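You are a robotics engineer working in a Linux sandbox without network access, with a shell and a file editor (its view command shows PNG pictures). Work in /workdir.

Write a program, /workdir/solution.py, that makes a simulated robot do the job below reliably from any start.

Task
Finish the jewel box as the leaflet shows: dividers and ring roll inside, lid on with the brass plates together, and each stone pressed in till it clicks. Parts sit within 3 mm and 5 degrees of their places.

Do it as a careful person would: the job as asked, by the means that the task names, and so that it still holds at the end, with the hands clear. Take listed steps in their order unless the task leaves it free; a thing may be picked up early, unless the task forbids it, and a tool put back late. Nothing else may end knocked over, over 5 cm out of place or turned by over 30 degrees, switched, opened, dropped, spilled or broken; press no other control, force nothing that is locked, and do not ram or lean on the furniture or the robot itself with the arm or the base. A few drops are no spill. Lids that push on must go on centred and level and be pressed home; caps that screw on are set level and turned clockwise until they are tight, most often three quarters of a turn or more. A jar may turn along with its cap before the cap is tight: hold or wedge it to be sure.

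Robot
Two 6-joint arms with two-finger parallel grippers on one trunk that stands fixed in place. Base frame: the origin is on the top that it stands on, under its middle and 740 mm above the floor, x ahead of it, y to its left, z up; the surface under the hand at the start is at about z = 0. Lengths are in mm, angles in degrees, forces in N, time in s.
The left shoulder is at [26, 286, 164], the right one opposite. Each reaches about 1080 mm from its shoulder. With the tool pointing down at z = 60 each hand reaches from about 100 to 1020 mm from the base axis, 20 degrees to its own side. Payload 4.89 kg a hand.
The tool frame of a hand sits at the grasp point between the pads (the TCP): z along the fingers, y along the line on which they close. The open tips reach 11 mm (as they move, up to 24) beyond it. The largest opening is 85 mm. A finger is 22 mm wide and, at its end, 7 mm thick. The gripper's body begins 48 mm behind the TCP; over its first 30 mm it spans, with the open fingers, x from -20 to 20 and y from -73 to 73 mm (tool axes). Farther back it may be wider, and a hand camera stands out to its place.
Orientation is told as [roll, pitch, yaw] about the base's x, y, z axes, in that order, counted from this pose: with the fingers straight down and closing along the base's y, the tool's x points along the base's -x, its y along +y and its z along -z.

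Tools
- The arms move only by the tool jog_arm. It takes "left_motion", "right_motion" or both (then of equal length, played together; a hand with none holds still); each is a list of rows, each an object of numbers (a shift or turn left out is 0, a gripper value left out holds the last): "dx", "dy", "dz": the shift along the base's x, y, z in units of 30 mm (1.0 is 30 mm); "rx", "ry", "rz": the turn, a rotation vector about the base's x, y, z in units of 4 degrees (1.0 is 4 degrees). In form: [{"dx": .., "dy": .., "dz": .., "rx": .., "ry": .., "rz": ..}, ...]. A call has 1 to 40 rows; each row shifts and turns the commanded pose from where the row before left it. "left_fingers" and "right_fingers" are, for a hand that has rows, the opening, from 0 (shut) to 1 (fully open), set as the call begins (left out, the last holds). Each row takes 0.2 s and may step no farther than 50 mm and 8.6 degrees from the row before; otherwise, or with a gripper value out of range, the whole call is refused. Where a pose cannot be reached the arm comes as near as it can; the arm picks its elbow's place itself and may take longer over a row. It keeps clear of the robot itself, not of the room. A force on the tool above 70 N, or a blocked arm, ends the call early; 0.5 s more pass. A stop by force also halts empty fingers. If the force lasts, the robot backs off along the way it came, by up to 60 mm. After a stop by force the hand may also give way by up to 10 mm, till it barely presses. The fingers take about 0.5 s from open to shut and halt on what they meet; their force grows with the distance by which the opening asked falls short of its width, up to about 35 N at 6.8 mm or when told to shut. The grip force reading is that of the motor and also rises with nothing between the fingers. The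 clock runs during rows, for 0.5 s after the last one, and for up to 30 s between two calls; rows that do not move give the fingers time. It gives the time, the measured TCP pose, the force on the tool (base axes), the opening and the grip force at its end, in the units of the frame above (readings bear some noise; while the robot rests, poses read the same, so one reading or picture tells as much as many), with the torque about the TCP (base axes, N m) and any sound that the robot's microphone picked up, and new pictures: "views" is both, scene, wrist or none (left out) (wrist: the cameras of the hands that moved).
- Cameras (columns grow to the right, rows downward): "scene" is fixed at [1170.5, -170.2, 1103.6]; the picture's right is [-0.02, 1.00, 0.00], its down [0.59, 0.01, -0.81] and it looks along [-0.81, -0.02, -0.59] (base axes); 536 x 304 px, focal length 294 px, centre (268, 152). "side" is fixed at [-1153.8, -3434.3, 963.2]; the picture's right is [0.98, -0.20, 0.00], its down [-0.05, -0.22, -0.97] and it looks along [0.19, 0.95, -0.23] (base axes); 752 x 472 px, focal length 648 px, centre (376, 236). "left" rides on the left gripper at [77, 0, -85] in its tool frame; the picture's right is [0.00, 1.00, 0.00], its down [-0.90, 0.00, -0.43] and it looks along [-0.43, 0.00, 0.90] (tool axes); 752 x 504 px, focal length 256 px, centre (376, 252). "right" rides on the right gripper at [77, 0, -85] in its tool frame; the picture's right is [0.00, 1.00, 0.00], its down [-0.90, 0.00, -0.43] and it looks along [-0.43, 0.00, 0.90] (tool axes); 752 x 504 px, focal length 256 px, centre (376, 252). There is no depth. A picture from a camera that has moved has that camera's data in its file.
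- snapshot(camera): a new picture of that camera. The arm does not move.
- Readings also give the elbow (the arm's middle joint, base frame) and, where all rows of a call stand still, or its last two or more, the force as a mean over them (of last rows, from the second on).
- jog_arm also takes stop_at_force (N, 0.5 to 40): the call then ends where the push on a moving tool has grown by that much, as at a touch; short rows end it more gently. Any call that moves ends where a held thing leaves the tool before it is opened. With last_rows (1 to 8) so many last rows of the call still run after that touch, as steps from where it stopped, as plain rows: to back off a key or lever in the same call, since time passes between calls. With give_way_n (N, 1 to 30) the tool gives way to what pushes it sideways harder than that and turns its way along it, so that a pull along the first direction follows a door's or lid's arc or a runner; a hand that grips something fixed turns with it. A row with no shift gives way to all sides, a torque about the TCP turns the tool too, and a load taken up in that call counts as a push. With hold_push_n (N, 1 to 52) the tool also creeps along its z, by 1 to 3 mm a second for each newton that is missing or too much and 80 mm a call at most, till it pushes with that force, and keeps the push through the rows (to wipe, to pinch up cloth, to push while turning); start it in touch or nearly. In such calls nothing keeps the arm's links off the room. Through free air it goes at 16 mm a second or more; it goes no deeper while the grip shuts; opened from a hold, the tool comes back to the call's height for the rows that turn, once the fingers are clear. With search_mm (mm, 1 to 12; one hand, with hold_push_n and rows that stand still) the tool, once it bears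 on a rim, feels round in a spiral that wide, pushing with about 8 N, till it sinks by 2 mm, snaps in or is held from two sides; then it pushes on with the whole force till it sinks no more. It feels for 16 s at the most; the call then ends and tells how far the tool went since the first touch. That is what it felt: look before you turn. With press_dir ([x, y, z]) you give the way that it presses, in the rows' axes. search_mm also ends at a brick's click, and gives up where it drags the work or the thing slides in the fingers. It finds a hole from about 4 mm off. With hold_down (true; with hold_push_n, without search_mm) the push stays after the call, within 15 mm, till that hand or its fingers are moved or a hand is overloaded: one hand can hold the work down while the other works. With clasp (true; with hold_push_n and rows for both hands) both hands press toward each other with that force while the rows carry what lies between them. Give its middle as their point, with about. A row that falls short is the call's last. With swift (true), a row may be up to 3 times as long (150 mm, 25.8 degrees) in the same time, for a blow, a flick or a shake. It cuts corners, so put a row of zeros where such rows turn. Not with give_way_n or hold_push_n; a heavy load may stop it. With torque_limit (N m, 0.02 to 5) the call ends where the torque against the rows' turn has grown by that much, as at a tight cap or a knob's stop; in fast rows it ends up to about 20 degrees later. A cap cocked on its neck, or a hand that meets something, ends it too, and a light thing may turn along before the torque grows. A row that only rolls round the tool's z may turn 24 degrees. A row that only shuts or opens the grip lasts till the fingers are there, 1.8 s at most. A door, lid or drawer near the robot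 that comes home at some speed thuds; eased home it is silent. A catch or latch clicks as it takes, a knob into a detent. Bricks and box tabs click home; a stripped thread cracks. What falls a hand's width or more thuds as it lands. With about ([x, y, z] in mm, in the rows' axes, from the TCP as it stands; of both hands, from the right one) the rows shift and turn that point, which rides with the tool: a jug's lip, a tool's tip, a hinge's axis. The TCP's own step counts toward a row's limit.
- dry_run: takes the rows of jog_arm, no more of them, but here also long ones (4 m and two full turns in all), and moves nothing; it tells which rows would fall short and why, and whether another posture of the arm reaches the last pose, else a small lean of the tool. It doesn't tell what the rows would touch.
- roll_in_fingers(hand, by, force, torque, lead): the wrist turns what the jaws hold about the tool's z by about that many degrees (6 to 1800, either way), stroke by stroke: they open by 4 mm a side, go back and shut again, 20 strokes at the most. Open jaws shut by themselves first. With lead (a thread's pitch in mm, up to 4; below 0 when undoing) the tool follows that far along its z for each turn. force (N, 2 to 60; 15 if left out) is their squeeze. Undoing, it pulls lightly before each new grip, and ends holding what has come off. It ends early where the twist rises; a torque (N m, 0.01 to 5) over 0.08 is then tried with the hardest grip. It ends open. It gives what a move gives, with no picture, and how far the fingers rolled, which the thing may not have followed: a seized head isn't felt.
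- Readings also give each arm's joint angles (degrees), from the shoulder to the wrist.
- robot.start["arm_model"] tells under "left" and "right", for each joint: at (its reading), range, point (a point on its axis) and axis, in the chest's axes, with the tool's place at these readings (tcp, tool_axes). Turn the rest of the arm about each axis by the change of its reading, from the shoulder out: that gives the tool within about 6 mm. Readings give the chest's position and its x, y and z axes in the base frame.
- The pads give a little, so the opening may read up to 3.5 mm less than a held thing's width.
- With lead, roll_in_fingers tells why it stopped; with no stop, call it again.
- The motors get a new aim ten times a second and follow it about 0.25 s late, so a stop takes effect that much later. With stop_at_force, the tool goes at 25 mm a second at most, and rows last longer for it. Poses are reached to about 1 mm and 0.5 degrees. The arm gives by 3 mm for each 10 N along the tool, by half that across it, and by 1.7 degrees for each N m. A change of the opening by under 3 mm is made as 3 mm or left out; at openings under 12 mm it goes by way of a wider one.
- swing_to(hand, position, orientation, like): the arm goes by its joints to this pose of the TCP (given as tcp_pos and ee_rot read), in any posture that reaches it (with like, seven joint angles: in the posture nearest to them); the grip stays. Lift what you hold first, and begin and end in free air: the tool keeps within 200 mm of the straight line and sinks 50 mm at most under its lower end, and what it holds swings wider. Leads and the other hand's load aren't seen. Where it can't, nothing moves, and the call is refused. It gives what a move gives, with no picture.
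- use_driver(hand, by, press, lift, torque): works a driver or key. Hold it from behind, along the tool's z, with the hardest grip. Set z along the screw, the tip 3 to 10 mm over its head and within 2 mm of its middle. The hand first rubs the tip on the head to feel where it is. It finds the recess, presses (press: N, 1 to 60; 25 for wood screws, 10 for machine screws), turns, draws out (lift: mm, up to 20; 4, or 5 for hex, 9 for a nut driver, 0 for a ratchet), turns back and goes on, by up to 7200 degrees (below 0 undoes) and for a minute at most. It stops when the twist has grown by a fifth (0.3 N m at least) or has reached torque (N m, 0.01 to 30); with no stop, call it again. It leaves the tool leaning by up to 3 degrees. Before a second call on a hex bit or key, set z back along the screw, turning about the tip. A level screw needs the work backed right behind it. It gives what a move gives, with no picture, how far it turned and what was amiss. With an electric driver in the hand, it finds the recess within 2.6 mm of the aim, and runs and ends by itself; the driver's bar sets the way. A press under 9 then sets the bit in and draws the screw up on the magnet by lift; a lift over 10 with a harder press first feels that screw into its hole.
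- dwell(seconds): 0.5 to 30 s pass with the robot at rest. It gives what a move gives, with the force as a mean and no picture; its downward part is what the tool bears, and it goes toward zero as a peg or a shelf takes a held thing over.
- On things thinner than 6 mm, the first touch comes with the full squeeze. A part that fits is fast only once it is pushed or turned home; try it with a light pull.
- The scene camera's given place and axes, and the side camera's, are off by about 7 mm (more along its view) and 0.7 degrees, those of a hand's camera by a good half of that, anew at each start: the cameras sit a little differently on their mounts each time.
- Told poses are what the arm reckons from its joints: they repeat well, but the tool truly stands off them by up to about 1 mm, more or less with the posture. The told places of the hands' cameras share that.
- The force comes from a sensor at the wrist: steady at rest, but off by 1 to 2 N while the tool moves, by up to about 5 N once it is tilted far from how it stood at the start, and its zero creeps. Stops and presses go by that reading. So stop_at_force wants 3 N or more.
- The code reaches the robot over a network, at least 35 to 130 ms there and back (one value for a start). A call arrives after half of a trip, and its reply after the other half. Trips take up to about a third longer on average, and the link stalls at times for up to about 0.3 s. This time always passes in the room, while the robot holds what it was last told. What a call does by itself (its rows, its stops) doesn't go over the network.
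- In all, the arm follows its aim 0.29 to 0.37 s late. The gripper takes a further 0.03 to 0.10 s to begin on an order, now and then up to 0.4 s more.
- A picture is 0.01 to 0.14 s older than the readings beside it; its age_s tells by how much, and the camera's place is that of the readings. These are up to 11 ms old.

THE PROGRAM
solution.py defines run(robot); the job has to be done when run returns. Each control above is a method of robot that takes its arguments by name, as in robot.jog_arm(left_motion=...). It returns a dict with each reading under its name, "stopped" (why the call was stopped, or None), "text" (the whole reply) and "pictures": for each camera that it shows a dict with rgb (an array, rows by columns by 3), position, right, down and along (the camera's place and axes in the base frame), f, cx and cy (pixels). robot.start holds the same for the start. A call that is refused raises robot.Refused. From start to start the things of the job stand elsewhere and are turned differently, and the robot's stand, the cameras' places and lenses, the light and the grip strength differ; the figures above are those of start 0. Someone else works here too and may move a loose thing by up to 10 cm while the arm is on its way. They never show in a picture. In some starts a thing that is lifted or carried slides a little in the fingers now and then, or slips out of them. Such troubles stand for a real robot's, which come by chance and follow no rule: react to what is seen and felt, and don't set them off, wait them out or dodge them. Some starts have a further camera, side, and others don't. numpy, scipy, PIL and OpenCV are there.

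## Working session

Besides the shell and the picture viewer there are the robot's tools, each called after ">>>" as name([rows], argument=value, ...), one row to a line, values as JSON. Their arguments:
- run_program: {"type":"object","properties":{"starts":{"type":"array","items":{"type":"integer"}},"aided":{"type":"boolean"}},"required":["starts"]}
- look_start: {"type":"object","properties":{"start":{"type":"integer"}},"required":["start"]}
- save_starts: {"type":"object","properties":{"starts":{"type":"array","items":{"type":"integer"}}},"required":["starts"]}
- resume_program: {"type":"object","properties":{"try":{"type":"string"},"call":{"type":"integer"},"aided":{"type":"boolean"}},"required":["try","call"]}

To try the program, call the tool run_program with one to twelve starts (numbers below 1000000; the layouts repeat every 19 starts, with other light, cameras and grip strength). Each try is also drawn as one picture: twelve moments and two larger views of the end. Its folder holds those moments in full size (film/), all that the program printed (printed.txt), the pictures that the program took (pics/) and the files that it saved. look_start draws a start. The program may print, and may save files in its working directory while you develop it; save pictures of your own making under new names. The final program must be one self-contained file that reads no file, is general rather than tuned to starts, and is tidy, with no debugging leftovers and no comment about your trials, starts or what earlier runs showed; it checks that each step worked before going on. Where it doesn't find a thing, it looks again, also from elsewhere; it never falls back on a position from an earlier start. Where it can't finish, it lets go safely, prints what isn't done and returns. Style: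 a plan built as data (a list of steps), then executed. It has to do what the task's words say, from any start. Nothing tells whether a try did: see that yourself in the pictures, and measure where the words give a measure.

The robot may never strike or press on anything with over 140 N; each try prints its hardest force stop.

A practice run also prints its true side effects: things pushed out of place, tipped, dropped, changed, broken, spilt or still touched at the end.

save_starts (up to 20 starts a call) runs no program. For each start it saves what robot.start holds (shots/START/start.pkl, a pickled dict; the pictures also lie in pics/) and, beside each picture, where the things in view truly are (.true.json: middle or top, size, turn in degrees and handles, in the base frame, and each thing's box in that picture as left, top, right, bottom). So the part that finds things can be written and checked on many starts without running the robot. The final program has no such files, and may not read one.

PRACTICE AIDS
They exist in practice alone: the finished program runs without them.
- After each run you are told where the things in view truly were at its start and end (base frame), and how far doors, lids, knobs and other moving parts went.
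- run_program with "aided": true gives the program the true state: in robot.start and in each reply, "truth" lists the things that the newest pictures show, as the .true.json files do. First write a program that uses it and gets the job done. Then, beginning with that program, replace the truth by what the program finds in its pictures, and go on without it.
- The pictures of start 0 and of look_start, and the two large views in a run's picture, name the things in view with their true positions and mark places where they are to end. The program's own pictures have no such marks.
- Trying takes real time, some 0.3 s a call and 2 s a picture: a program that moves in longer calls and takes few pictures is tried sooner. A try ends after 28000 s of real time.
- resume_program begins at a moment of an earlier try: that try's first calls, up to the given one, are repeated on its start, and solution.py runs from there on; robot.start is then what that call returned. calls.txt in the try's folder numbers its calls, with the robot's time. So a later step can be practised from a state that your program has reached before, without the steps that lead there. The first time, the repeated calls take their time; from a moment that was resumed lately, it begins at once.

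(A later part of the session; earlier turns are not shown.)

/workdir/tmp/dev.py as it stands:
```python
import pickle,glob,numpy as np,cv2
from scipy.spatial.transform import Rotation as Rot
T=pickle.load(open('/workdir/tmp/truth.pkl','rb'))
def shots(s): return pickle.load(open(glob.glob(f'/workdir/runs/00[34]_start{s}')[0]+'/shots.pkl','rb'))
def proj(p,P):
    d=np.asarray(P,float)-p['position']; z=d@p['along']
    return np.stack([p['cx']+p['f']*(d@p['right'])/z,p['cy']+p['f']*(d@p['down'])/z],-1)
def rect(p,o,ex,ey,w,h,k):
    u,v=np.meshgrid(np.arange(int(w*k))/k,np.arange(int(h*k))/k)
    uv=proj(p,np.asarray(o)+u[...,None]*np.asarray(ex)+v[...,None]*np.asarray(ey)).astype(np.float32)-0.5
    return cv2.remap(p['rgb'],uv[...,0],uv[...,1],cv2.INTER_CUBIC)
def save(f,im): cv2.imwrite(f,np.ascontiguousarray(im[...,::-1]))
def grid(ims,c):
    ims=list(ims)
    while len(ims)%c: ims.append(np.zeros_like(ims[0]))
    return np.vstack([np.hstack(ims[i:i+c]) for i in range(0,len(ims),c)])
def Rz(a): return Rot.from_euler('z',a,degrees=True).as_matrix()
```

```bash
cd /workdir; cat src/d_fit.py src/e_scene.py
```

```text
# ---------------------------------------------------------------- fitting shapes to pictures

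def stands_out(stuff, colours):
    """How surely pixels of the box's lining or of the rack show a part of like stuff (-1 to 1)."""
    brightness, redness, blueness = colours.T
    if STUFFS[stuff] == "velvet":       # the lining lies in the shade, the roll less so
        return np.clip((brightness - SHADE) / 0.15, -1, 1)
    lit, pink = np.clip((brightness + 0.8) / 0.3, 0, 1), redness + blueness / 2
    usual = np.percentile(pink[lit > 0.5], 65) if (lit > 0.5).any() else 0
    return lit * np.clip((usual - 0.024 - pink) / 0.012, -1, 1)     # the rack is pinker than a divider


class Evidence:
    """How well the colours in some views speak for a shape here or there, among known bodies.

    Lenient evidence takes any colour for the shape's but that of what it might lie on.
    """

    def __init__(self, shape, views, others, lenient=False):
        self.shape, self.views, self.others, self.maps = shape, views, others, []
        ground = [stuff for stuff in map(STUFFS.index, ("table", "board")) if stuff not in shape.stuffs]
        holders = [body for body in others if body[0] in (SHAPES["box"], SHAPES["rack"])]
        for view in views:
            depth, behind = view.drawn(others)
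            gains = {}
            for stuff in shape.stuffs:
                gain = view.vote([stuff])
                explained = (behind == stuff) | (behind == STUFFS.index("paper"))
                gains[stuff] = np.where(explained, np.minimum(gain, 0), gain)
                if STUFFS[stuff] in ("velvet", "pine") and (behind == stuff).any():
                    holder = (behind == stuff) & (view.drawn(holders)[0] <= depth)
                    gains[stuff][holder] = np.minimum(gain[holder], stands_out(stuff, view.colours[holder]))
            if lenient:
                gains = dict.fromkeys(gains, -view.vote(ground))
            self.maps.append((view, depth, gains))

    @staticmethod
    def _in_sight(view, depth, x, y, z):
        """Columns, rows and distances of points in the camera's frame, and whether they show."""
        distance, scale = np.sqrt(x * x + y * y + z * z), view.focus / np.maximum(z, 1)
        column, row = x * scale + float(view.middle[0]), y * scale + float(view.middle[1])
        return column, row, distance, distance < cv2.remap(depth, column, row, cv2.INTER_NEAREST) + 6

    def at(self, points):
        """For a 2-D array of points, how surely the views show the shape's colours there."""
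        total, count = 0, 0.5
        for view, depth, gains in self.maps:
            local = apply(inv(view.camera()), points).astype(np.float32)
            column, row, _, seen = self._in_sight(view, depth, *local.transpose(2, 0, 1))
            best = np.maximum.reduce(list(gains.values()))
            total = total + seen * cv2.remap(best, column, row, cv2.INTER_LINEAR)
            count = count + seen
        return total / count

    def rate(self, poses):
        """For each pose: the area that agrees less the area that does not, the area seen, and all."""
        skin, normals, stuffs = self.shape.skin
        score = area = whole = 0
        for view, depth, gains in self.maps:
            local = (inv(view.camera()) @ poses)[:, :3].transpose(1, 0, 2).astype(np.float32)
            column, row, distance, seen = self._in_sight(
                view, depth, *(local[..., :3] @ np.float32(skin.T) + local[..., 3:]))
            eye = inv(poses)[:, :3] @ np.r_[view.eye, 1]
            facing = np.maximum(eye @ normals.T - (skin * normals).sum(1), 0) / distance ** 3
            facing *= self.shape.unhidden[((eye - self.shape.centre) @ DIRECTIONS.T).argmax(1)]
            whole, facing = whole + facing.sum(1) / len(self.maps), facing * seen
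            area = area + facing.sum(1)
            for stuff, gain in gains.items():
                score = score + (facing * cv2.remap(gain, column, row, cv2.INTER_LINEAR)) @ (stuffs == stuff)
        return score, area, whole

    def agreement(self, pose, only=None):
        """Like rate, but for one pose and pixel by pixel: agreeing less other pixels, and all."""
        score = area = 0
        for view, depth, gains in self.maps:
            if only not in (None, view):
                continue
            corners = view.project(apply(pose, self.shape.points))
            step = 1 + int(self.shape.radius / 45)
            low, high = np.clip([corners.min(0) // step * step, corners.max(0)], 0, view.size - 1)
            pixels = np.mgrid[int(low[0]):int(high[0]):step, int(low[1]):int(high[1]):step]
            column, row = pixels.reshape(2, -1)
            own, stuffs, _, _ = cast([(self.shape, pose)], view.eye, view.rays(np.c_[column, row]))
            seen = own < depth[row, column] + 6
            area += seen.sum() * step ** 2
            score += sum(gain[row, column] @ (seen & (stuffs == stuff))
                         for stuff, gain in gains.items()) * step ** 2
        return score, area

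    def likeness(self, pose):
        """One mark for both the edges and the colours at a pose: over 0.3 is fair, 1 very good."""
        support, length = edge_support(self.shape, pose, self.views, self.others)
        colour, area = self.agreement(pose)
        return support / max(length, 1) + 0.5 * colour / max(area, 1)

    def climb(self, pose, spread, rounds=6):
        """The best pose near this one, by sampling ever closer around the best."""
        chance, spread = np.random.default_rng(0), np.array(spread, float)
        middle = np.zeros(6)
        for _ in range(rounds):
            changes = np.vstack([middle, middle + spread * chance.normal(size=(79, 6))])
            poses = np.array([nudged(pose, change, self.shape.centre) for change in changes])
            score = self.rate(poses)[0]
            best = np.argsort(-score)[:8]
            middle, spread = changes[best].mean(0), 0.3 * spread + 0.7 * changes[best].std(0)
        return poses[best[0]], score[best[0]]


CREASE = 0.91      # faces whose normals agree less than this show an edge between them
Edges = namedtuple("Edges", "view points pixels across length before after")


def expected_edges(view, shape, pose, others, outline_only=False):
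    """The shape's edges that the view should show, with the stuff on either side."""
    point, along, one, two = shape.edges.transpose(1, 0, 2)
    way = apply(inv(pose), view.eye) - point
    sees_one, sees_two = (one * way).sum(1) > 0, (two * way).sum(1) > 0
    sharp = (sees_one != sees_two) | (sees_one & ((one * two).sum(1) < CREASE))
    point, along = point[sharp], along[sharp]
    world = apply(pose, point)
    pixels = view.project(world)
    step = view.project(apply(pose, point + along)) - pixels
    across = unit(step) @ [[0, 1], [-1, 0]]
    bodies = [(shape, pose), view.hand, *others]
    offsets = np.array([0, -0.3, 0.3, -3, 3])[:, None, None]
    hits = cast(bodies, view.eye, view.rays((pixels + offsets * across).reshape(-1, 2)))
    depth, stuff, normal, number = (hit.reshape(5, len(point), *hit.shape[1:]) for hit in hits)
    depth = np.minimum(depth, 1e5)
    shows = ((stuff[1] != stuff[2]) | ((normal[1] * normal[2]).sum(1) < CREASE) |
             (abs(depth[1] - depth[2]) > 4))
    keep = (shows & view.inside(pixels, 8) & (depth[0] > norm(world - view.eye, axis=1) - 1) &
            (number[1:3] == 0).any(0) & (number != 1).all(0))
    if outline_only:
        keep &= (number[1:3] != 0).any(0)
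    return Edges(view, point[keep], pixels[keep], across[keep], norm(step[keep], axis=1),
                 stuff[1, keep], stuff[2, keep])


def found_edges(edges, reach):
    """How far off each expected edge the likeliest true one lies, and how clear it is (0 to 1)."""
    view, count = edges.view, len(edges.points)
    if not count:
        return np.zeros(0), np.zeros(0)
    steps = np.arange(-np.ceil(reach) - 2, np.ceil(reach) + 2.1, 0.5)
    line = edges.pixels[:, None] + steps[:, None] * edges.across[:, None]
    along = (edges.across @ [[0, 1], [-1, 0]])[:, None]
    colours = np.mean([sample(view.smooth, line + k * along) for k in (-1, 0, 1)], 0)
    slope = norm(colours[:, 6:-2] - colours[:, 2:-6], axis=2)
    level = colours[:, 4:-4].mean(2)
    clear = slope / (slope + 0.08 * level + 4)
    cell = np.clip(np.rint(line), 0, view.size - 1).astype(int)
    side = (view.shares[cell[..., 1], cell[..., 0], edges.before[:, None]] / 255 -
            view.shares[cell[..., 1], cell[..., 0], edges.after[:, None]] / 255)
    fitting = np.clip(side[:, :-8] - side[:, 8:], -1, 1)
    steps = steps[4:-4]
    merit = np.sqrt(slope) * clear * (1.3 + fitting) * np.exp(-0.5 * (steps / reach) ** 2)
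    merit[:, 1:-1] *= (slope[:, 1:-1] >= slope[:, :-2]) & (slope[:, 1:-1] >= slope[:, 2:])
    row, peak = np.arange(count), 1 + merit[:, 1:-1].argmax(1)
    a, b, c = (slope[row, peak + k] for k in (-1, 0, 1))
    offset = steps[peak] + 0.25 * np.clip((a - c) / np.minimum(a - 2 * b + c, -1e-6), -1, 1)
    return offset, clear[row, peak] * (merit[row, peak] > 0) * (fitting[row, peak] > -0.5)


def edge_support(shape, pose, views, others):
    """The length of expected edge that is there less the length that is not, and all of it."""
    support = total = 0
    for view in views:
        edges = expected_edges(view, shape, pose, others)
        offset, clear = found_edges(edges, 2)
        support += (np.minimum(1.3 * clear, 1) * np.exp(-0.5 * (offset / 0.7) ** 2) - 0.35) @ edges.length
        total += edges.length.sum()
    return support, total


LEVEL = (20, 20, 0.01, 0.01, 0.01, 10)     # how far a pose may be off: shifts and turns
NEARLY_LEVEL = (20, 20, 0.15, 0.05, 0.05, 10)
SLIGHT = (1, 1, 0.01, 0.01, 0.01, 0.5)
FREE = (20, 20, 10, 10, 10, 10)
LENS_PLAY = np.array([4, 4, 6, 0.5, 0.5, 0.5])


def fit(bodies, views, others, play, reaches=(4, 2.5, 1.5), frame=np.eye(4), calibrate=False):
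    """The poses at which the bodies' edges best meet those in the views.

    `play` is taken along the axes of `frame`.  With `calibrate` the views' lens is fitted too.
    Edges are sought within each of `reaches` (pixels) in turn, from afar only the outline.
    """
    axes, lens = frame[:3, :3], views[0].lens
    scale = np.r_[np.tile(play, len(bodies)), LENS_PLAY if calibrate else []]
    state = np.r_[np.zeros(6 * len(bodies)), lens if calibrate else []]

    def poses_of(values):
        return [nudged(pose, np.r_[axes @ change[:3], axes @ change[3:]], shape.centre)
                for (shape, pose), change in zip(bodies, values[:6 * len(bodies)].reshape(-1, 6))]

    def misses(values):
        poses, trial = poses_of(values), values[-6:] if calibrate else None
        return np.concatenate([((edges.view.project(apply(poses[index], edges.points), trial) -
                                 edges.pixels) * edges.across).sum(1) - offset
                               for index, edges, offset, _ in seen])

    for reach in reaches:
        now = [(shape, pose) for (shape, _), pose in zip(bodies, poses_of(state))]
        seen = []
        for (index, body), view in product(enumerate(now), views):
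            edges = expected_edges(view, *body, now[:index] + now[index + 1:] + others, reach > 5)
            seen.append((index, edges, *found_edges(edges, reach)))
        trust = np.concatenate([clear ** 2 * edges.length / 3 for _, edges, _, clear in seen])
        start = state
        base = misses(start)
        slopes = np.array([(misses(start + 0.01 * step) - base) / 0.01 for step in np.eye(len(state))]).T
        for width in np.geomspace(reach, reach / 4, 6):
            weight = trust / (1 + ((base + slopes @ (state - start)) / width) ** 2) ** 2
            weighted = slopes.T * weight
            state = np.linalg.solve(weighted @ slopes + np.diag(scale ** -2),
                                    weighted @ (slopes @ start - base))
        if calibrate:
            lens[:] = state[-6:]
    return poses_of(state)


# ---------------------------------------------------------------- what lies where

class Thing:
    """A thing on the table.  Its pose is None while unknown; one that rides on a base moves with it."""

    def __init__(self, kind):
        self.kind, self.name, self.shape = kind, kind + " stone" * (kind in CUPS), SHAPES[kind]
        self.base = self.own_pose = self.last_pose = None
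        self.level = None if kind in HOLDS else 0     # what it stands on, unless that may be anything
        self.missing = False                          # lost, and not yet looked for
        self.taken_from = []                          # the poses in which it has been picked up
        self.shunned = []                             # the arms that have failed to get to it

    @property
    def pose(self):
        if self.base is None:
            return self.own_pose
        return None if self.base.pose is None else self.base.pose @ self.own_pose

    @pose.setter
    def pose(self, pose):
        self.own_pose = pose if self.base is None else inv(self.base.pose) @ pose

    @property
    def body(self):
        return self.shape, self.pose

    @property
    def centre(self):
        if self.pose is None:
            raise Trouble(f"the {self.name} is not where it was")
        return apply(self.pose, self.shape.centre)

    @property
    def root(self):
        return self if self.base is None else self.base.root

    def is_near(self, other, distance):
        known = self.pose is not None and other.pose is not None
        return known and norm(self.centre - other.centre) < distance

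    def ground(self, others):
        return Terrain(others) if self.level is None else Terrain([], self.level)

    def ride_on(self, base):
        pose, self.base = self.pose, base
        self.pose = pose

    @property
    def last_seen(self):
        return apply(self.last_pose, self.shape.centre)

    def lose(self):
        if self.pose is not None:
            self.last_pose, self.missing = self.pose, True
        self.base = self.own_pose = None


class Terrain:
    """The height of whatever stands on each spot of the table."""

    ORIGIN, SIZE = np.array([-200, -750]), (1500, 1100)

    def __init__(self, bodies, level=0):
        self.height = np.full(self.SIZE, level, np.float32)
        self.widened = {0: self.height}
        for shape, pose in bodies:
            for solid in shape.solids:
                self._add(apply(pose, solid.points), solid.planes[:, :3] @ pose[:3, :3].T)

    def _add(self, points, normals):
        corners = points[:, :2] - self.ORIGIN
        low = np.clip(np.floor(corners.min(0)), 0, self.SIZE[::-1]).astype(int)
        high = np.clip(np.ceil(corners.max(0)) + 1, 0, self.SIZE[::-1]).astype(int)
        patch = self.height[low[1]:high[1], low[0]:high[0]]
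        if not patch.size:
            return
        top = np.zeros(patch.shape, np.float32)
        cv2.fillConvexPoly(top, cv2.convexHull(np.rint(corners - low).astype(np.int32)),
                           float(points[:, 2].max()))
        x, y = (np.arange(a, b) + origin for a, b, origin in zip(low, high, self.ORIGIN))
        for normal in normals[normals[:, 2] > 0.1]:
            plane = (points @ normal).max() - normal[0] * x - normal[1] * y[:, None]
            top = np.minimum(top, plane / normal[2] + 0.5)
        np.maximum(patch, top, out=patch)

    def under(self, points, margin=0):
        """The greatest height within `margin` of each point; the least, if that is negative."""
        step = 1 + abs(margin) // 6
        if margin not in self.widened:
            coarse = cv2.dilate(self.height, np.ones((step, step)))[::step, ::step]
            disc = cv2.getStructuringElement(cv2.MORPH_ELLIPSE, (2 * (abs(margin) // step) + 1,) * 2)
            self.widened[margin] = (cv2.dilate if margin > 0 else cv2.erode)(coarse, disc)
        column, row = (((points[..., k] - self.ORIGIN[k]) / step + 0.5).astype(int) for k in (0, 1))
        heights = self.widened[margin]
        return heights.ravel()[np.ravel_multi_index((row, column), heights.shape, "clip")]

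    def gap(self, points, margin=0):
        """How far the lowest of each set of points stays above what is under it."""
        return (points[..., 2] - self.under(points, margin)).min(-1)


def resting(shape, rest, yaw, spot):
    """The pose of a shape that lies in this way with its middle over a spot of a level surface."""
    pose = turn(z=yaw) @ turn(*rest) @ shift(*-shape.centre)
    return shift(spot[0], spot[1], spot[2] - apply(pose, shape.points)[:, 2].min()) @ pose


def yaws_of(shape, rest, step):
    """The turns about the vertical that make a difference to a shape lying in this way."""
    return range(0, 360 // len(shape.spins) if rest in (UPRIGHT, UPSIDE_DOWN) else 360, step)


def mismatch(shape, pose, target):
    """The distance and the angle between two poses of a shape, its symmetry allowed for."""
    angle = min(norm(turn_of(pose @ turn(z=spin) @ inv(target))) for spin in shape.spins)
    if len(shape.spins) > 4:
        angle = tilt_of(inv(target) @ pose)
    return norm(apply(pose, shape.centre) - apply(target, shape.centre)), angle


Trial = namedtuple("Trial", "merit play pose")


class Scene:
    """All things, and the ways to find them in views."""

    def __init__(self, things):
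        self.things = things
        self.mirages = []      # kinds and places at which a closer look showed nothing

    def riders(self, thing):
        return [other for other in self.things if other.root is thing and other is not thing]

    def doubt(self, thing):
        """Gives up a thing's place, and distrusts that place from now on."""
        if thing.pose is not None:
            self.mirages.append((thing.kind, thing.centre))
        thing.lose()

    def bodies(self, *left_out):
        """All that is known.  The leaflet stands at the table's far edge, and so tells where that is."""
        known = [thing for thing in self.things if thing.pose is not None and thing not in left_out]
        return ([thing.body for thing in known] +
                [(BEYOND, shift(thing.pose[0, 3] + 100)) for thing in known if thing.kind == "leaflet"])

    def casing(self, thing):
        """The terrain of box, lid and tray, in or on which only a dropped part can lie."""
        return Terrain([other.body for other in self.things if other.kind in ("box", "lid", "tray") and
                        other is not thing and other.pose is not None])

    def spots(self, thing, evidence, terrain, near, reach):
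        """Places on top of the terrain where the views show the thing's colours."""
        shape = thing.shape
        low, high = WORKTOP if near is None else np.clip(near[:2] + [[-reach], [reach]], *WORKTOP)
        ground = np.dstack(np.meshgrid(np.arange(low[0], high[0], 3), np.arange(low[1], high[1], 3), [0]))
        possible = True if thing.taken_from else self.casing(thing).under(ground) == 0
        width, spots = np.sort(shape.size)[1], []
        for margin in (0, 12):
            ground[..., 2] = terrain.under(ground, margin)
            likely = np.maximum(evidence.at(ground + [0, 0, shape.size.min() * 0.6]), 0) * possible
            likely = cv2.GaussianBlur(likely, (0, 0), width / 12 + 0.5)
            for _ in range(int(6 + shape.radius / 4)):
                row, column = np.unravel_index(likely.argmax(), likely.shape)
                spot = ground[row, column].copy()
                if likely[row, column] > 0.12 and all(norm(spot - other) > 5 for other in spots):
                    spots.append(spot)
                cv2.circle(likely, (int(column), int(row)), int(2 + width / 14), 0, -1)
        return spots

    def find(self, thing, views, near=None, reach=170):
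        """Searches the views for a thing, roughly; tells whether it is there."""
        shape, others = thing.shape, self.bodies(thing)
        evidence, casing, trials = Evidence(shape, views, others), self.casing(thing), []
        for spot in self.spots(thing, evidence, thing.ground(others), near, reach):
            doubted = any(kind == thing.kind and norm(place - spot) < 30 for kind, place in self.mirages)
            doubted |= thing.kind == "ring roll" and casing.under(spot) > 0     # it looks like the lining
            for rest in shape.rests:
                worth = (1 if rest == UPRIGHT else 0.9) * (0.3 if doubted else 1)
                poses = np.array([resting(shape, rest, yaw, spot) for yaw in yaws_of(shape, rest, 15)])
                score, seen, _ = evidence.rate(poses)
                promise = worth * (score + 0.3 * seen)
                trials += [(promise[k], worth, poses[k]) for k in np.argsort(-promise)[:2]]
        trials.sort(key=itemgetter(0), reverse=True)
        best, stray = (0, None), 3 + shape.radius / 7
        for _, worth, pose in trials[:6]:
            pose, score = evidence.climb(pose, (stray, stray, 0, 0, 0, 10), 8)
            best = max(best, (worth * score, pose), key=itemgetter(0))
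        pose = best[1]
        if pose is None:
            return False
        score, seen, whole = (value[0] for value in evidence.rate(pose[None]))
        if seen < 0.4 * whole or score < (0.1 if thing.kind in CUPS and len(views) > 2 else 0.3) * seen:
            return False
        if thing.level is not None and thing.last_pose is not None:    # shoved, but not turned about
            if abs(wrapped(yaw_of(pose) - yaw_of(thing.last_pose))) > 90:
                pose = nudged(pose, [0, 0, 0, 0, 0, 180], shape.centre)
        thing.pose, thing.missing = pose, False
        return True

    def settle(self, thing, views):
        """Fits a roughly known thing in every way it may lie and keeps the best.

        Gives its likeness to the views and its lead over any other way of lying.
        """
        shape, others = thing.shape, self.bodies(thing)
        evidence, terrain, trials = Evidence(shape, views, others), thing.ground(others), []
        middle, floor = thing.centre, terrain
        if thing.kind in CUPS:       # it may have sunk into a cup
            floor = Terrain([(BARE_LID if body is SHAPES["lid"] else body, at) for body, at in others])

        def likeliest(rest, levels):
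            poses = np.array([resting(shape, rest, yaw, (*middle[:2], level))
                              for level in levels for yaw in yaws_of(shape, rest, 10)])
            return poses[evidence.rate(poses)[0].argmax()]

        def starts(rest):
            """Rough poses: flat on the ground and, where that is uneven, aslant at any height."""
            stray = 2 + shape.radius / 12
            for low in sorted({min(ground.under(middle), middle[2]) for ground in (terrain, floor)})[::-1]:
                pose, _ = evidence.climb(likeliest(rest, [low]), (3, 3, 0, 0, 0, 5), 4)
                yield LEVEL, pose
            if np.ptp(terrain.under(apply(pose, shape.skin[0]), 3)) > 2:
                pose = likeliest(rest, np.arange(low, terrain.under(middle, int(shape.radius)) + 1, 6))
                for spread in ((stray, stray, stray, 12, 12, 5), (3, 3, 3, 8, 8, 3)):
                    pose, _ = evidence.climb(pose, spread, 8)
                yield FREE, pose

        def marks(pose):
            """Agreeing pixels, all pixels and edge support; each view may be a little off by itself."""
            for view in views:
                own = fit([(shape, pose)], [view], others, SLIGHT, (2.5, 1.5))[0]
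                yield *evidence.agreement(own, view), edge_support(shape, own, [view], others)[0]

        def weigh(play, pose, flip, reaches=()):
            pose = pose @ shift(*shape.centre) @ turn(*flip) @ shift(*-shape.centre)
            pose = fit([(shape, pose)], views, others, play, (*reaches, 4, 2.5, 1.5))[0]
            skin = apply(pose, shape.skin[0])
            afloat = max(terrain.gap(skin, 2), -floor.gap(skin, -3), 1) - 1
            colour, area, support = np.sum(list(marks(pose)), 0)
            merit = colour + 3 * support - (0.02 * (play is FREE) + 0.06 * afloat) * max(area, 500)
            trials.append(Trial(merit, play, pose))
            trials.sort(key=lambda trial: -trial.merit)

        for rest in shape.rests:
            ends = (0, 180) if len(shape.spins) == 1 or rest not in (UPRIGHT, UPSIDE_DOWN) else (0,)
            for (play, pose), end in product(starts(rest), ends):
                weigh(play, pose, end * turn(*rest)[2, :3])
        if trials[0].play is FREE:
            for flip in ((0, 0, 0), (180, 0, 0), (0, 180, 0)):
                weigh(FREE, trials[0].pose, flip, (10, 7, 5))
        best = trials[0]
        thing.pose = fit([(shape, best.pose)], views, others, best.play, (2.5, 1.5, 1.5))[0]
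        rivals = [trial.merit for trial in trials if mismatch(shape, trial.pose, best.pose)[1] > 40]
        return evidence.likeness(thing.pose), best.merit - max(rivals, default=-np.inf)

    def follow(self, thing, view):
        """Checks a thing against a new view, and searches for it if its place is bare."""
        if not view.inside(view.project(thing.centre), 10) or thing.kind == "leaflet":
            return
        evidence = Evidence(thing.shape, [view], self.bodies(thing, *self.riders(thing)), lenient=True)
        score, seen, whole = (value[0] for value in evidence.rate(thing.pose[None]))
        if seen > 0.6 * whole and score < 0:
            self.doubt(thing)
            self.find(thing, [view], thing.last_seen)
```

```bash
cd /workdir; ls runs/045_start414/pics/*.png | sed 's/.*\///' | sort -n | head -70 | tr '\n' ' '; cat tmp/mont2.py; cat tmp/lib.py; sed -n 95,190p runs/045_start414/calls.txt | tr '\n' ';'
```

```text
000_left.png 000_right.png 000_scene.png 000_side.png 007_left.png 011_left.png 014_left.png 017_left.png 022_left.png 026_left.png 029_left.png 033_left.png 037_left.png 042_left.png 053_left.png 056_left.png 060_left.png 065_left.png 068_left.png 072_left.png 075_left.png 079_left.png 082_left.png 087_left.png 098_left.png 112_left.png 116_left.png 119_left.png 123_left.png 134_left.png 142_left.png 152_right.png 155_right.png 158_right.png 162_right.png 165_right.png 168_right.png 172_right.png 181_right.png 189_right.png 192_right.png 197_right.png 203_right.png 218_right.png 221_right.png 224_right.png 228_right.png 237_right.png 263_right.png 266_right.png 270_right.png 273_right.png 277_right.png 288_right.png 299_right.png 303_right.png 307_right.png 319_right.png 322_right.png 325_right.png 329_right.png 341_right.png 344_right.png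 348_right.png 355_right.png 364_right.png 367_right.png 371_right.png 380_right.png 396_right.png """mont2.py RUNDIR OUT N N N ... : montage of the program's pictures"""
import sys,glob
from PIL import Image,ImageDraw
d,out,*ns=sys.argv[1:]; fs=[glob.glob(f'{d}/pics/{int(n):03d}_*.png')[0] for n in ns]; c=3 if len(fs)>4 else 2; w=1500//c; h=w*504//752
W=Image.new('RGB',(c*w,-(-len(fs)//c)*h))
for i,f in enumerate(fs):
    im=Image.open(f).convert('RGB').resize((w,h)); ImageDraw.Draw(im).text((3,3),f.split('/')[-1],fill='red'); W.paste(im,(i%c*w,i//c*h))
W.save(out)
import sys,glob,pickle,types,time
import numpy as np, cv2
from dev import T,shots,save,grid
def load(upto='z'):
    m=types.ModuleType('sol'); src=''.join(open(f).read() for f in sorted(glob.glob('/workdir/src/[a-y]_*.py')) if f.split('/')[-1][0]<=upto)
    open('/workdir/tmp/_sol.py','w').write(src); sys.modules['sol']=m
    exec(compile(src,'/workdir/tmp/_sol.py','exec'),m.__dict__); return m
KIND={'jewel box':'box','jewel box lid':'lid','divider rack':'rack','stone board':'board','oval stone':'oval','round stone':'round','square stone':'square','leaflet':'leaflet','ring roll':'ring roll','short divider':'short divider','long divider':'long divider'}
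PAL=np.array([(200,200,200),(120,120,200),(255,255,255),(40,40,40),(150,90,40),(255,0,90),(255,255,0),(255,200,150),(190,60,255),(0,255,255),(255,130,0),(255,0,0),(0,0,255),(120,200,255)],np.float32)
def classmap(v): 
    s=v.shares/255; return (s@PAL+(1-s.sum(2))[...,None]*[0,160,0]).clip(0,255).astype(np.uint8)
KIND.update({'scrap tray':'tray','cracked bead':'bead'})
def err(S,kind,pose,truth):
    """(xy error, z error, yaw error, tilt, true tilt) against the nearest true thing of that kind"""
    sh=S.SHAPES[kind]; c=S.apply(pose,sh.centre if kind!='leaflet' else np.array([0,0,132.]))
    ts=[t for t in truth if KIND.get(t['name'])==kind]
    if not ts: return None
    t=min(ts,key=lambda t:np.linalg.norm(c-t['centre'])); d=c-t['centre']
    y=min((S.wrapped(S.yaw_of(pose)+sp-t['yaw']) for sp in sh.spins),key=abs) if kind not in('round','bead') else 0
    return np.hypot(*d[:2]),d[2],y,S.tilt_of(pose),t['tilt']
def overlay(S,v,bodies,others=(),k=1,crop=None):
    im=cv2.resize(v.rgb,None,fx=k,fy=k,interpolation=cv2.INTER_CUBIC)
    for i,(sh,p) in enumerate(bodies):
        e=S.expected_edges(v,sh,p,list(bodies[:i])+list(bodies[i+1:])+list(others))
        for u in e.pixels: cv2.circle(im,tuple(np.rint((u+.5)*k-.5).astype(int).tolist()),0 if k<3 else 1,(0,255,0),-1)
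    if crop:
        u=np.clip(v.project(S.apply(bodies[0][1],bodies[0][0].centre)),crop,v.size-crop).astype(int)
        im=im[(u[1]-crop)*k:(u[1]+crop)*k,(u[0]-crop)*k:(u[0]+crop)*k]
    return im
class Rec:
    """pictures of a dev run: r.view(no) with that time's lens, r.truth[no], r.state[no]"""
    def __init__(s,S,run):
        d=glob.glob(f'/workdir/runs/{run}*')[0] if isinstance(run,str) else glob.glob(f'/workdir/runs/{run[0]:03d}_start{run[1]}')[0]
        s.S=S; s.start,s.rec=pickle.load(open(d+'/rec.pkl','rb')); s.pics={r['no']:r for n,kw,r in s.rec if isinstance(r,dict) and 'no' in r}
        s.truth={k:r.get('truth',[]) for k,r in s.pics.items()}; s.state={k:r['state'] for k,r in s.pics.items()}
    def view(s,no,lens=None):
        r=s.pics[no]; (side,p),=r['pictures'].items(); p=dict(p,rgb=cv2.imdecode(p['rgb'],1))
        return s.S.View(p,r['state']['lens'][side][:6].copy() if lens is None else lens,r['state']['opening'])
    def scene(s,no):
        st=s.state[no]; th=[s.S.Thing(k) for k,_,_ in st['things']]
        for t,(k,p,b) in zip(th,st['things']): t.own_pose=p; t.base=None if b is None else th[b]
        return s.S.Scene(th)
    def true(s,no,kind):
        S=s.S; out=[]
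        for t in s.truth[no]:
            if KIND.get(t['name'])==kind:
                out.append(S.shift(*t['centre'])@S.turn(z=t['yaw'])@S.shift(*-S.SHAPES[kind].centre))
        return out
class Fake:
    class Refused(Exception): pass
    def __init__(s,start): s.start=start
    def dry_run(s,**k): return {'text':''}
def job_at(S,r,no):
    """a Job in the state of picture no (offline, dry_run always agrees)"""
    j=S.Job(Fake(r.start)); st=r.state[no]; j.scene=r.scene(no)
    for t in j.scene.things:
        if t.kind=='lid' and t.base is None and any(o.base is t for o in j.scene.things): t.level=S.LID_FOOT
    for n,kw,rep in r.rec:
        if rep is r.pics[no]: break
        if isinstance(rep,dict) and 'left_tcp_pos' in rep:
            for a in j.arms: a.read(rep)
    for a in j.arms: a.lens[:]=st['lens'][a.side]; a.calibrated=bool(a.lens.any())
    j.arm=next(a for a in j.arms if a.side==st['side'])
    if st['load'] is not None: j.arm.load=j.scene.things[st['load']]; j.arm.hold=st['hold']
    return j
def insp(S,o):
    """views, scene and part of a recorded inspection"""
    vs=[]
    for pics,st in o['pics']:
        (side,p),=pics.items(); vs.append(S.View(dict(p,rgb=cv2.imdecode(p['rgb'],1)),st['lens'][side].copy(),st['opening']))
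    th=[S.Thing(k) for k,_,_ in st['things']]
    for t,(k,p,b) in zip(th,st['things']): t.own_pose=p; t.base=None if b is None else th[b]
    part=min([t for t in th if t.kind==o['kind'] and t.pose is not None],key=lambda t:np.linalg.norm(t.centre-o['c']))
    return vs,S.Scene(th),part
95 143.7 s jog_arm;96 143.8 s snapshot;97 144.3 s dry_run;98 146.2 s jog_arm;99 146.3 s snapshot;100 146.7 s dry_run;101 146.8 s dry_run;102 150.3 s jog_arm;103 150.3 s snapshot;104 151.8 s jog_arm;105 153.1 s jog_arm;106 154.4 s jog_arm;107 157.3 s jog_arm;108 158.8 s jog_arm;109 160.1 s jog_arm;110 160.2 s dry_run;111 163.9 s jog_arm;112 163.9 s snapshot;113 165.5 s jog_arm;114 170.9 s jog_arm;115 172.4 s jog_arm;116 174.5 s jog_arm;117 174.6 s dry_run;118 175.9 s jog_arm;119 175.9 s snapshot;120 176.4 s dry_run;121 185.1 s jog_arm;122 186.0 s jog_arm;123 186.1 s dry_run;124 193.2 s jog_arm;125 193.3 s dry_run;126 198.0 s jog_arm;127 198.1 s snapshot;128 198.2 s dry_run;129 201.7 s jog_arm;130 201.7 s snapshot;131 201.9 s dry_run;132 205.4 s jog_arm;133 205.4 s snapshot;134 205.6 s dry_run;135 209.1 s jog_arm;136 209.1 s snapshot;137 209.7 s dry_run;138 211.4 s jog_arm;139 211.5 s snapshot;140 211.9 s dry_run;141 215.6 s jog_arm;142 215.7 s snapshot;143 216.4 s dry_run;144 216.5 s dry_run;145 219.0 s jog_arm;146 219.0 s snapshot;147 220.5 s jog_arm;148 223.4 s jog_arm;149 224.7 s jog_arm;150 226.2 s jog_arm;151 227.5 s jog_arm;152 227.6 s dry_run;153 230.9 s jog_arm;154 230.9 s snapshot;155 232.5 s jog_arm;156 235.2 s jog_arm;157 236.7 s jog_arm;158 238.4 s jog_arm;159 238.5 s dry_run;160 240.0 s jog_arm;161 240.1 s snapshot;162 240.5 s dry_run;163 242.2 s jog_arm;164 242.2 s snapshot;165 242.7 s dry_run;166 242.7 s dry_run;167 245.8 s jog_arm;168 245.9 s snapshot;169 249.8 s jog_arm;170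 251.3 s jog_arm;171 252.6 s jog_arm;172 252.7 s dry_run;173 257.0 s jog_arm;174 257.1 s snapshot;175 257.6 s dry_run;176 259.3 s jog_arm;177 260.8 s jog_arm;178 262.1 s jog_arm;179 263.4 s jog_arm;180 264.7 s jog_arm;181 269.6 s jog_arm;182 272.2 s jog_arm;183 273.7 s jog_arm;184 275.4 s jog_arm;185 275.5 s dry_run;186 277.0 s jog_arm;187 277.0 s snapshot;188 277.2 s dry_run;189 280.8 s jog_arm;190 280.8 s snapshot;
```

```bash
cd /workdir; python tmp/mont2.py runs/045_start414 tmp/m414a.png 7 11 14 17 152 155 158 162 165
```

```text
(no output)
```

```bash
cd /workdir; python tmp/mont2.py runs/045_start414 tmp/m414b.png 168 172 181 189 192 197 203 218 221
```

```text
(no output)
```

View /workdir/tmp/m414a.png

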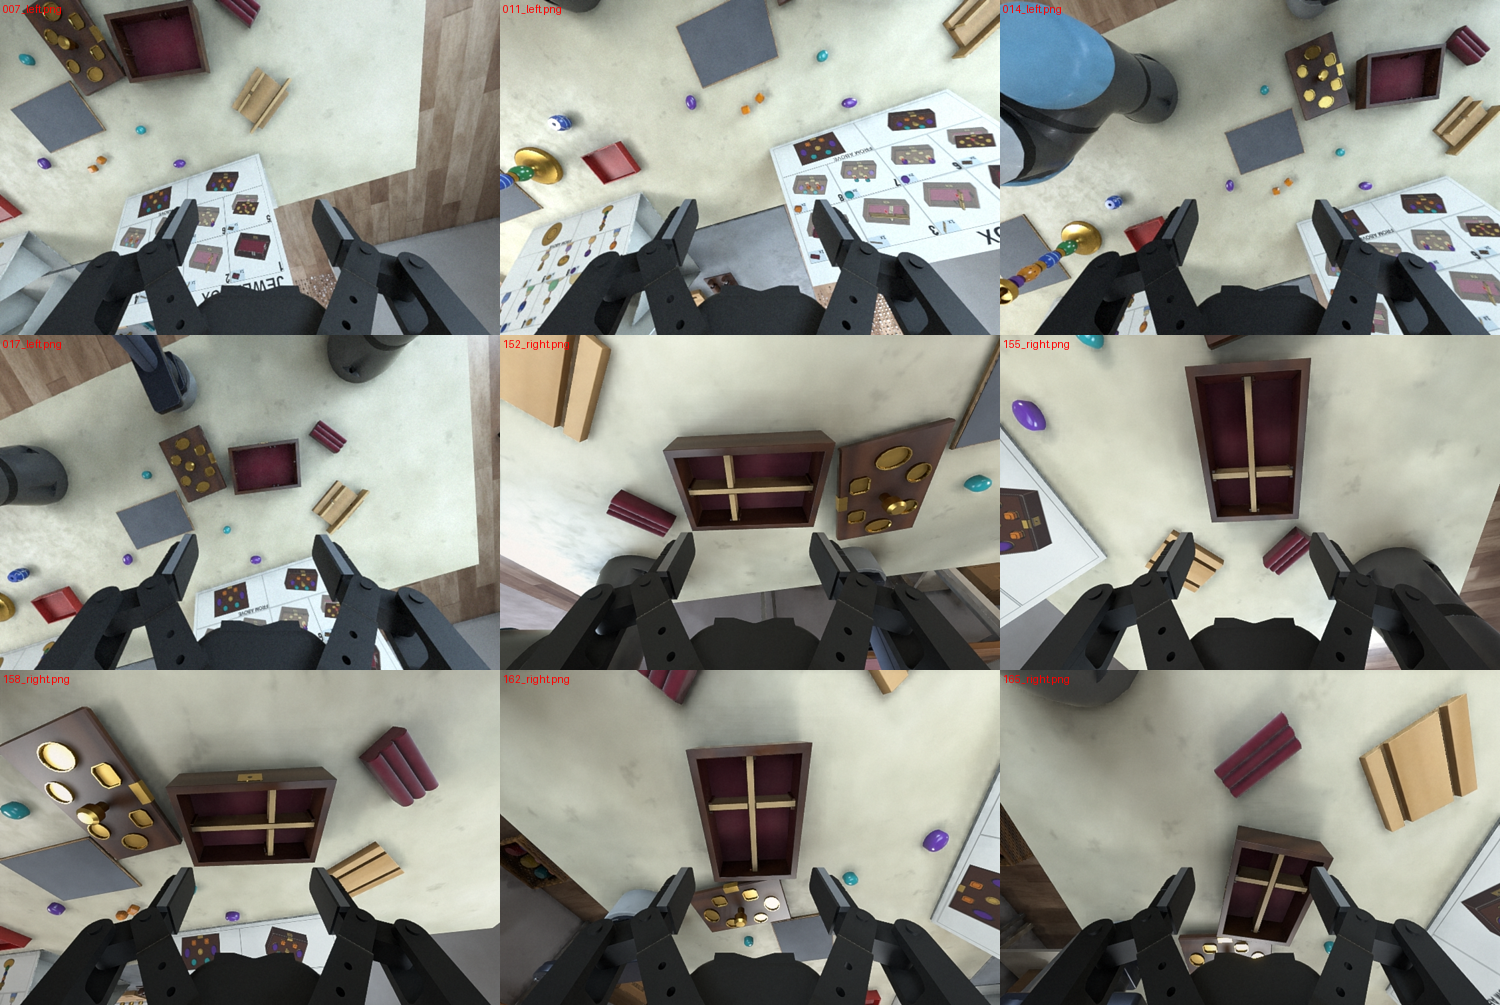

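View /workdir/tmp/m414b.png

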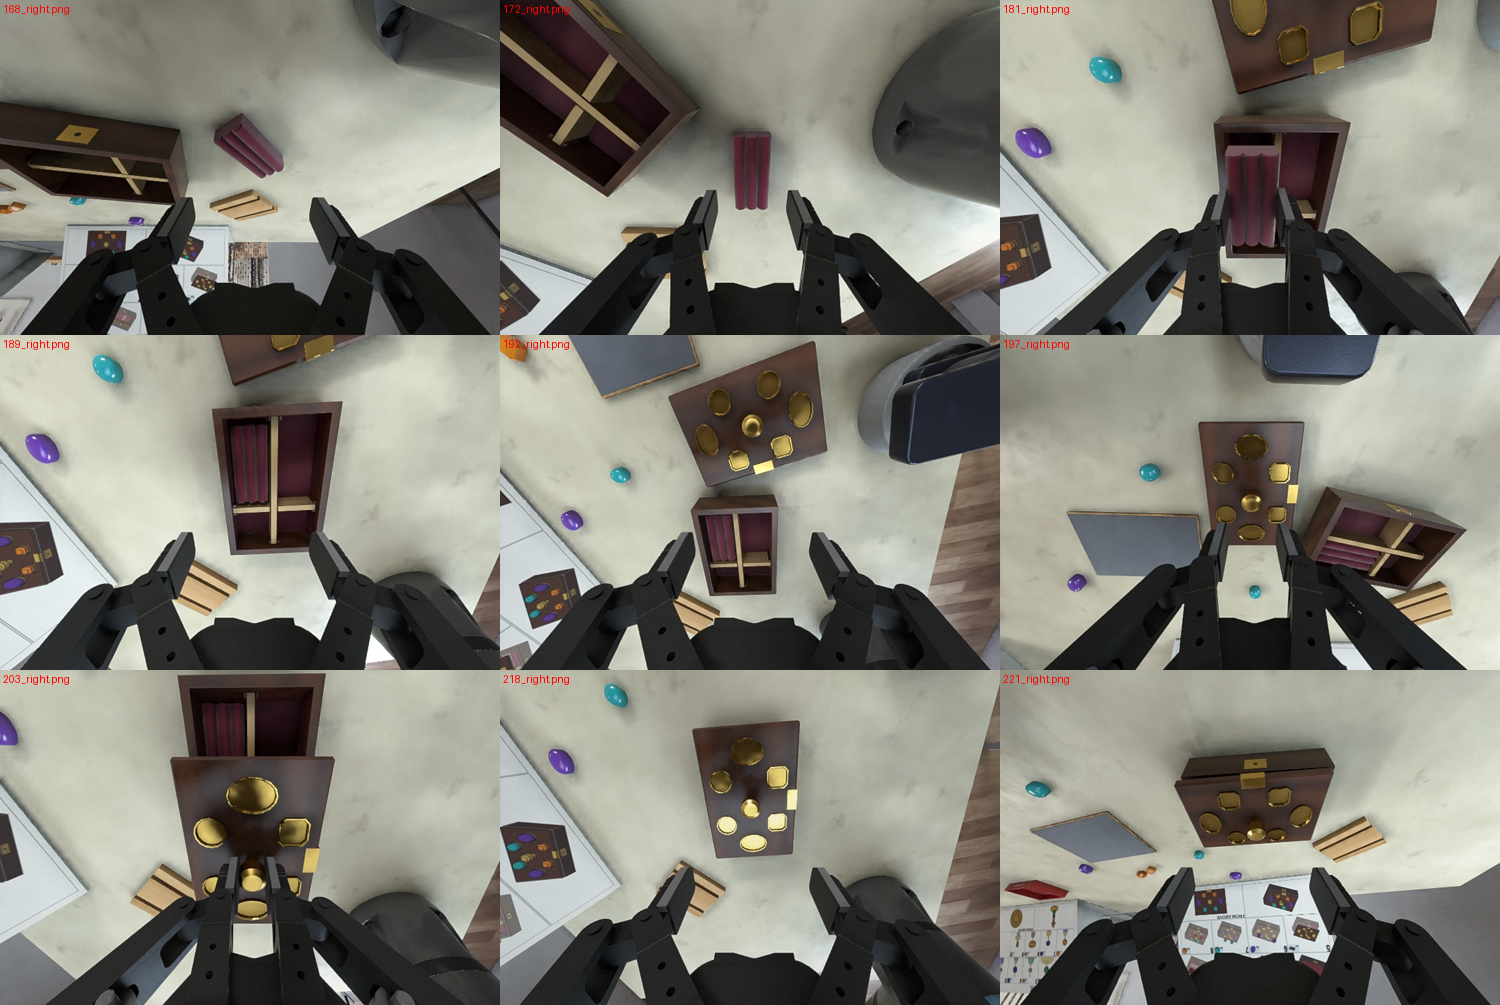

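```bash
cd /workdir; python tmp/mont2.py runs/045_start414 tmp/m414c.png 221 224 228 237 263 266 270 273 277; python tmp/mont2.py runs/045_start414 tmp/m414d.png 288 299 303 307 319 322 325 329 341; sed -n 190,300p runs/045_start414/calls.txt | tr '\n' ';'
```

```text
190 280.8 s snapshot;191 281.3 s dry_run;192 283.2 s jog_arm;193 283.2 s snapshot;194 284.1 s dry_run;195 284.2 s dry_run;196 285.9 s jog_arm;197 285.9 s snapshot;198 287.5 s jog_arm;199 291.2 s jog_arm;200 292.5 s jog_arm;201 294.0 s jog_arm;202 295.3 s jog_arm;203 295.4 s dry_run;204 302.7 s jog_arm;205 302.7 s snapshot;206 303.6 s dry_run;207 305.6 s jog_arm;208 307.1 s jog_arm;209 308.4 s jog_arm;210 309.8 s jog_arm;211 311.1 s jog_arm;212 314.0 s jog_arm;213 315.5 s jog_arm;214 317.0 s jog_arm;215 318.5 s jog_arm;216 320.0 s jog_arm;217 321.5 s jog_arm;218 323.0 s jog_arm;219 324.5 s jog_arm;220 326.0 s jog_arm;221 327.5 s jog_arm;222 328.6 s jog_arm;223 330.2 s jog_arm;224 332.3 s jog_arm;225 333.8 s jog_arm;226 335.7 s jog_arm;227 335.8 s dry_run;228 337.3 s jog_arm;229 337.3 s snapshot;230 337.5 s dry_run;231 341.0 s jog_arm;232 341.1 s snapshot;233 341.6 s dry_run;234 344.1 s jog_arm;235 344.1 s snapshot;236 344.5 s dry_run;237 346.4 s jog_arm;238 346.4 s snapshot;239 346.9 s dry_run;240 347.0 s dry_run;241 348.9 s jog_arm;242 348.9 s snapshot;243 350.4 s jog_arm;244 351.7 s jog_arm;245 353.0 s jog_arm;246 354.3 s jog_arm;247 356.8 s jog_arm;248 358.3 s jog_arm;249 359.6 s jog_arm;250 359.7 s dry_run;251 364.0 s jog_arm;252 364.1 s snapshot;253 366.3 s jog_arm;254 367.6 s jog_arm;255 368.9 s jog_arm;256 370.2 s jog_arm;257 372.5 s jog_arm;258 374.9 s jog_arm;259 376.8 s jog_arm;260 378.5 s jog_arm;261 379.3 s dry_run;262 382.8 s jog_arm;263 382.9 s snapshot;264 383.2 s dry_run;265 385.4 s jog_arm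;266 385.4 s snapshot;267 386.4 s dry_run;268 386.4 s dry_run;269 389.0 s jog_arm;270 389.0 s snapshot;271 390.4 s jog_arm;272 391.7 s jog_arm;273 393.0 s jog_arm;274 394.3 s jog_arm;275 397.1 s jog_arm;276 398.8 s jog_arm;277 400.5 s jog_arm;278 402.0 s jog_arm;279 402.1 s dry_run;280 404.0 s jog_arm;281 404.0 s snapshot;282 405.4 s dry_run;283 407.3 s jog_arm;284 407.4 s snapshot;285 407.7 s dry_run;286 411.2 s jog_arm;287 411.3 s snapshot;288 412.8 s dry_run;289 412.9 s dry_run;290 418.8 s jog_arm;291 418.8 s snapshot;292 421.5 s jog_arm;293 423.0 s jog_arm;294 424.3 s jog_arm;295 424.4 s dry_run;296 427.3 s jog_arm;297 431.4 s jog_arm;298 432.9 s jog_arm;299 434.4 s jog_arm;300 434.6 s dry_run;
```

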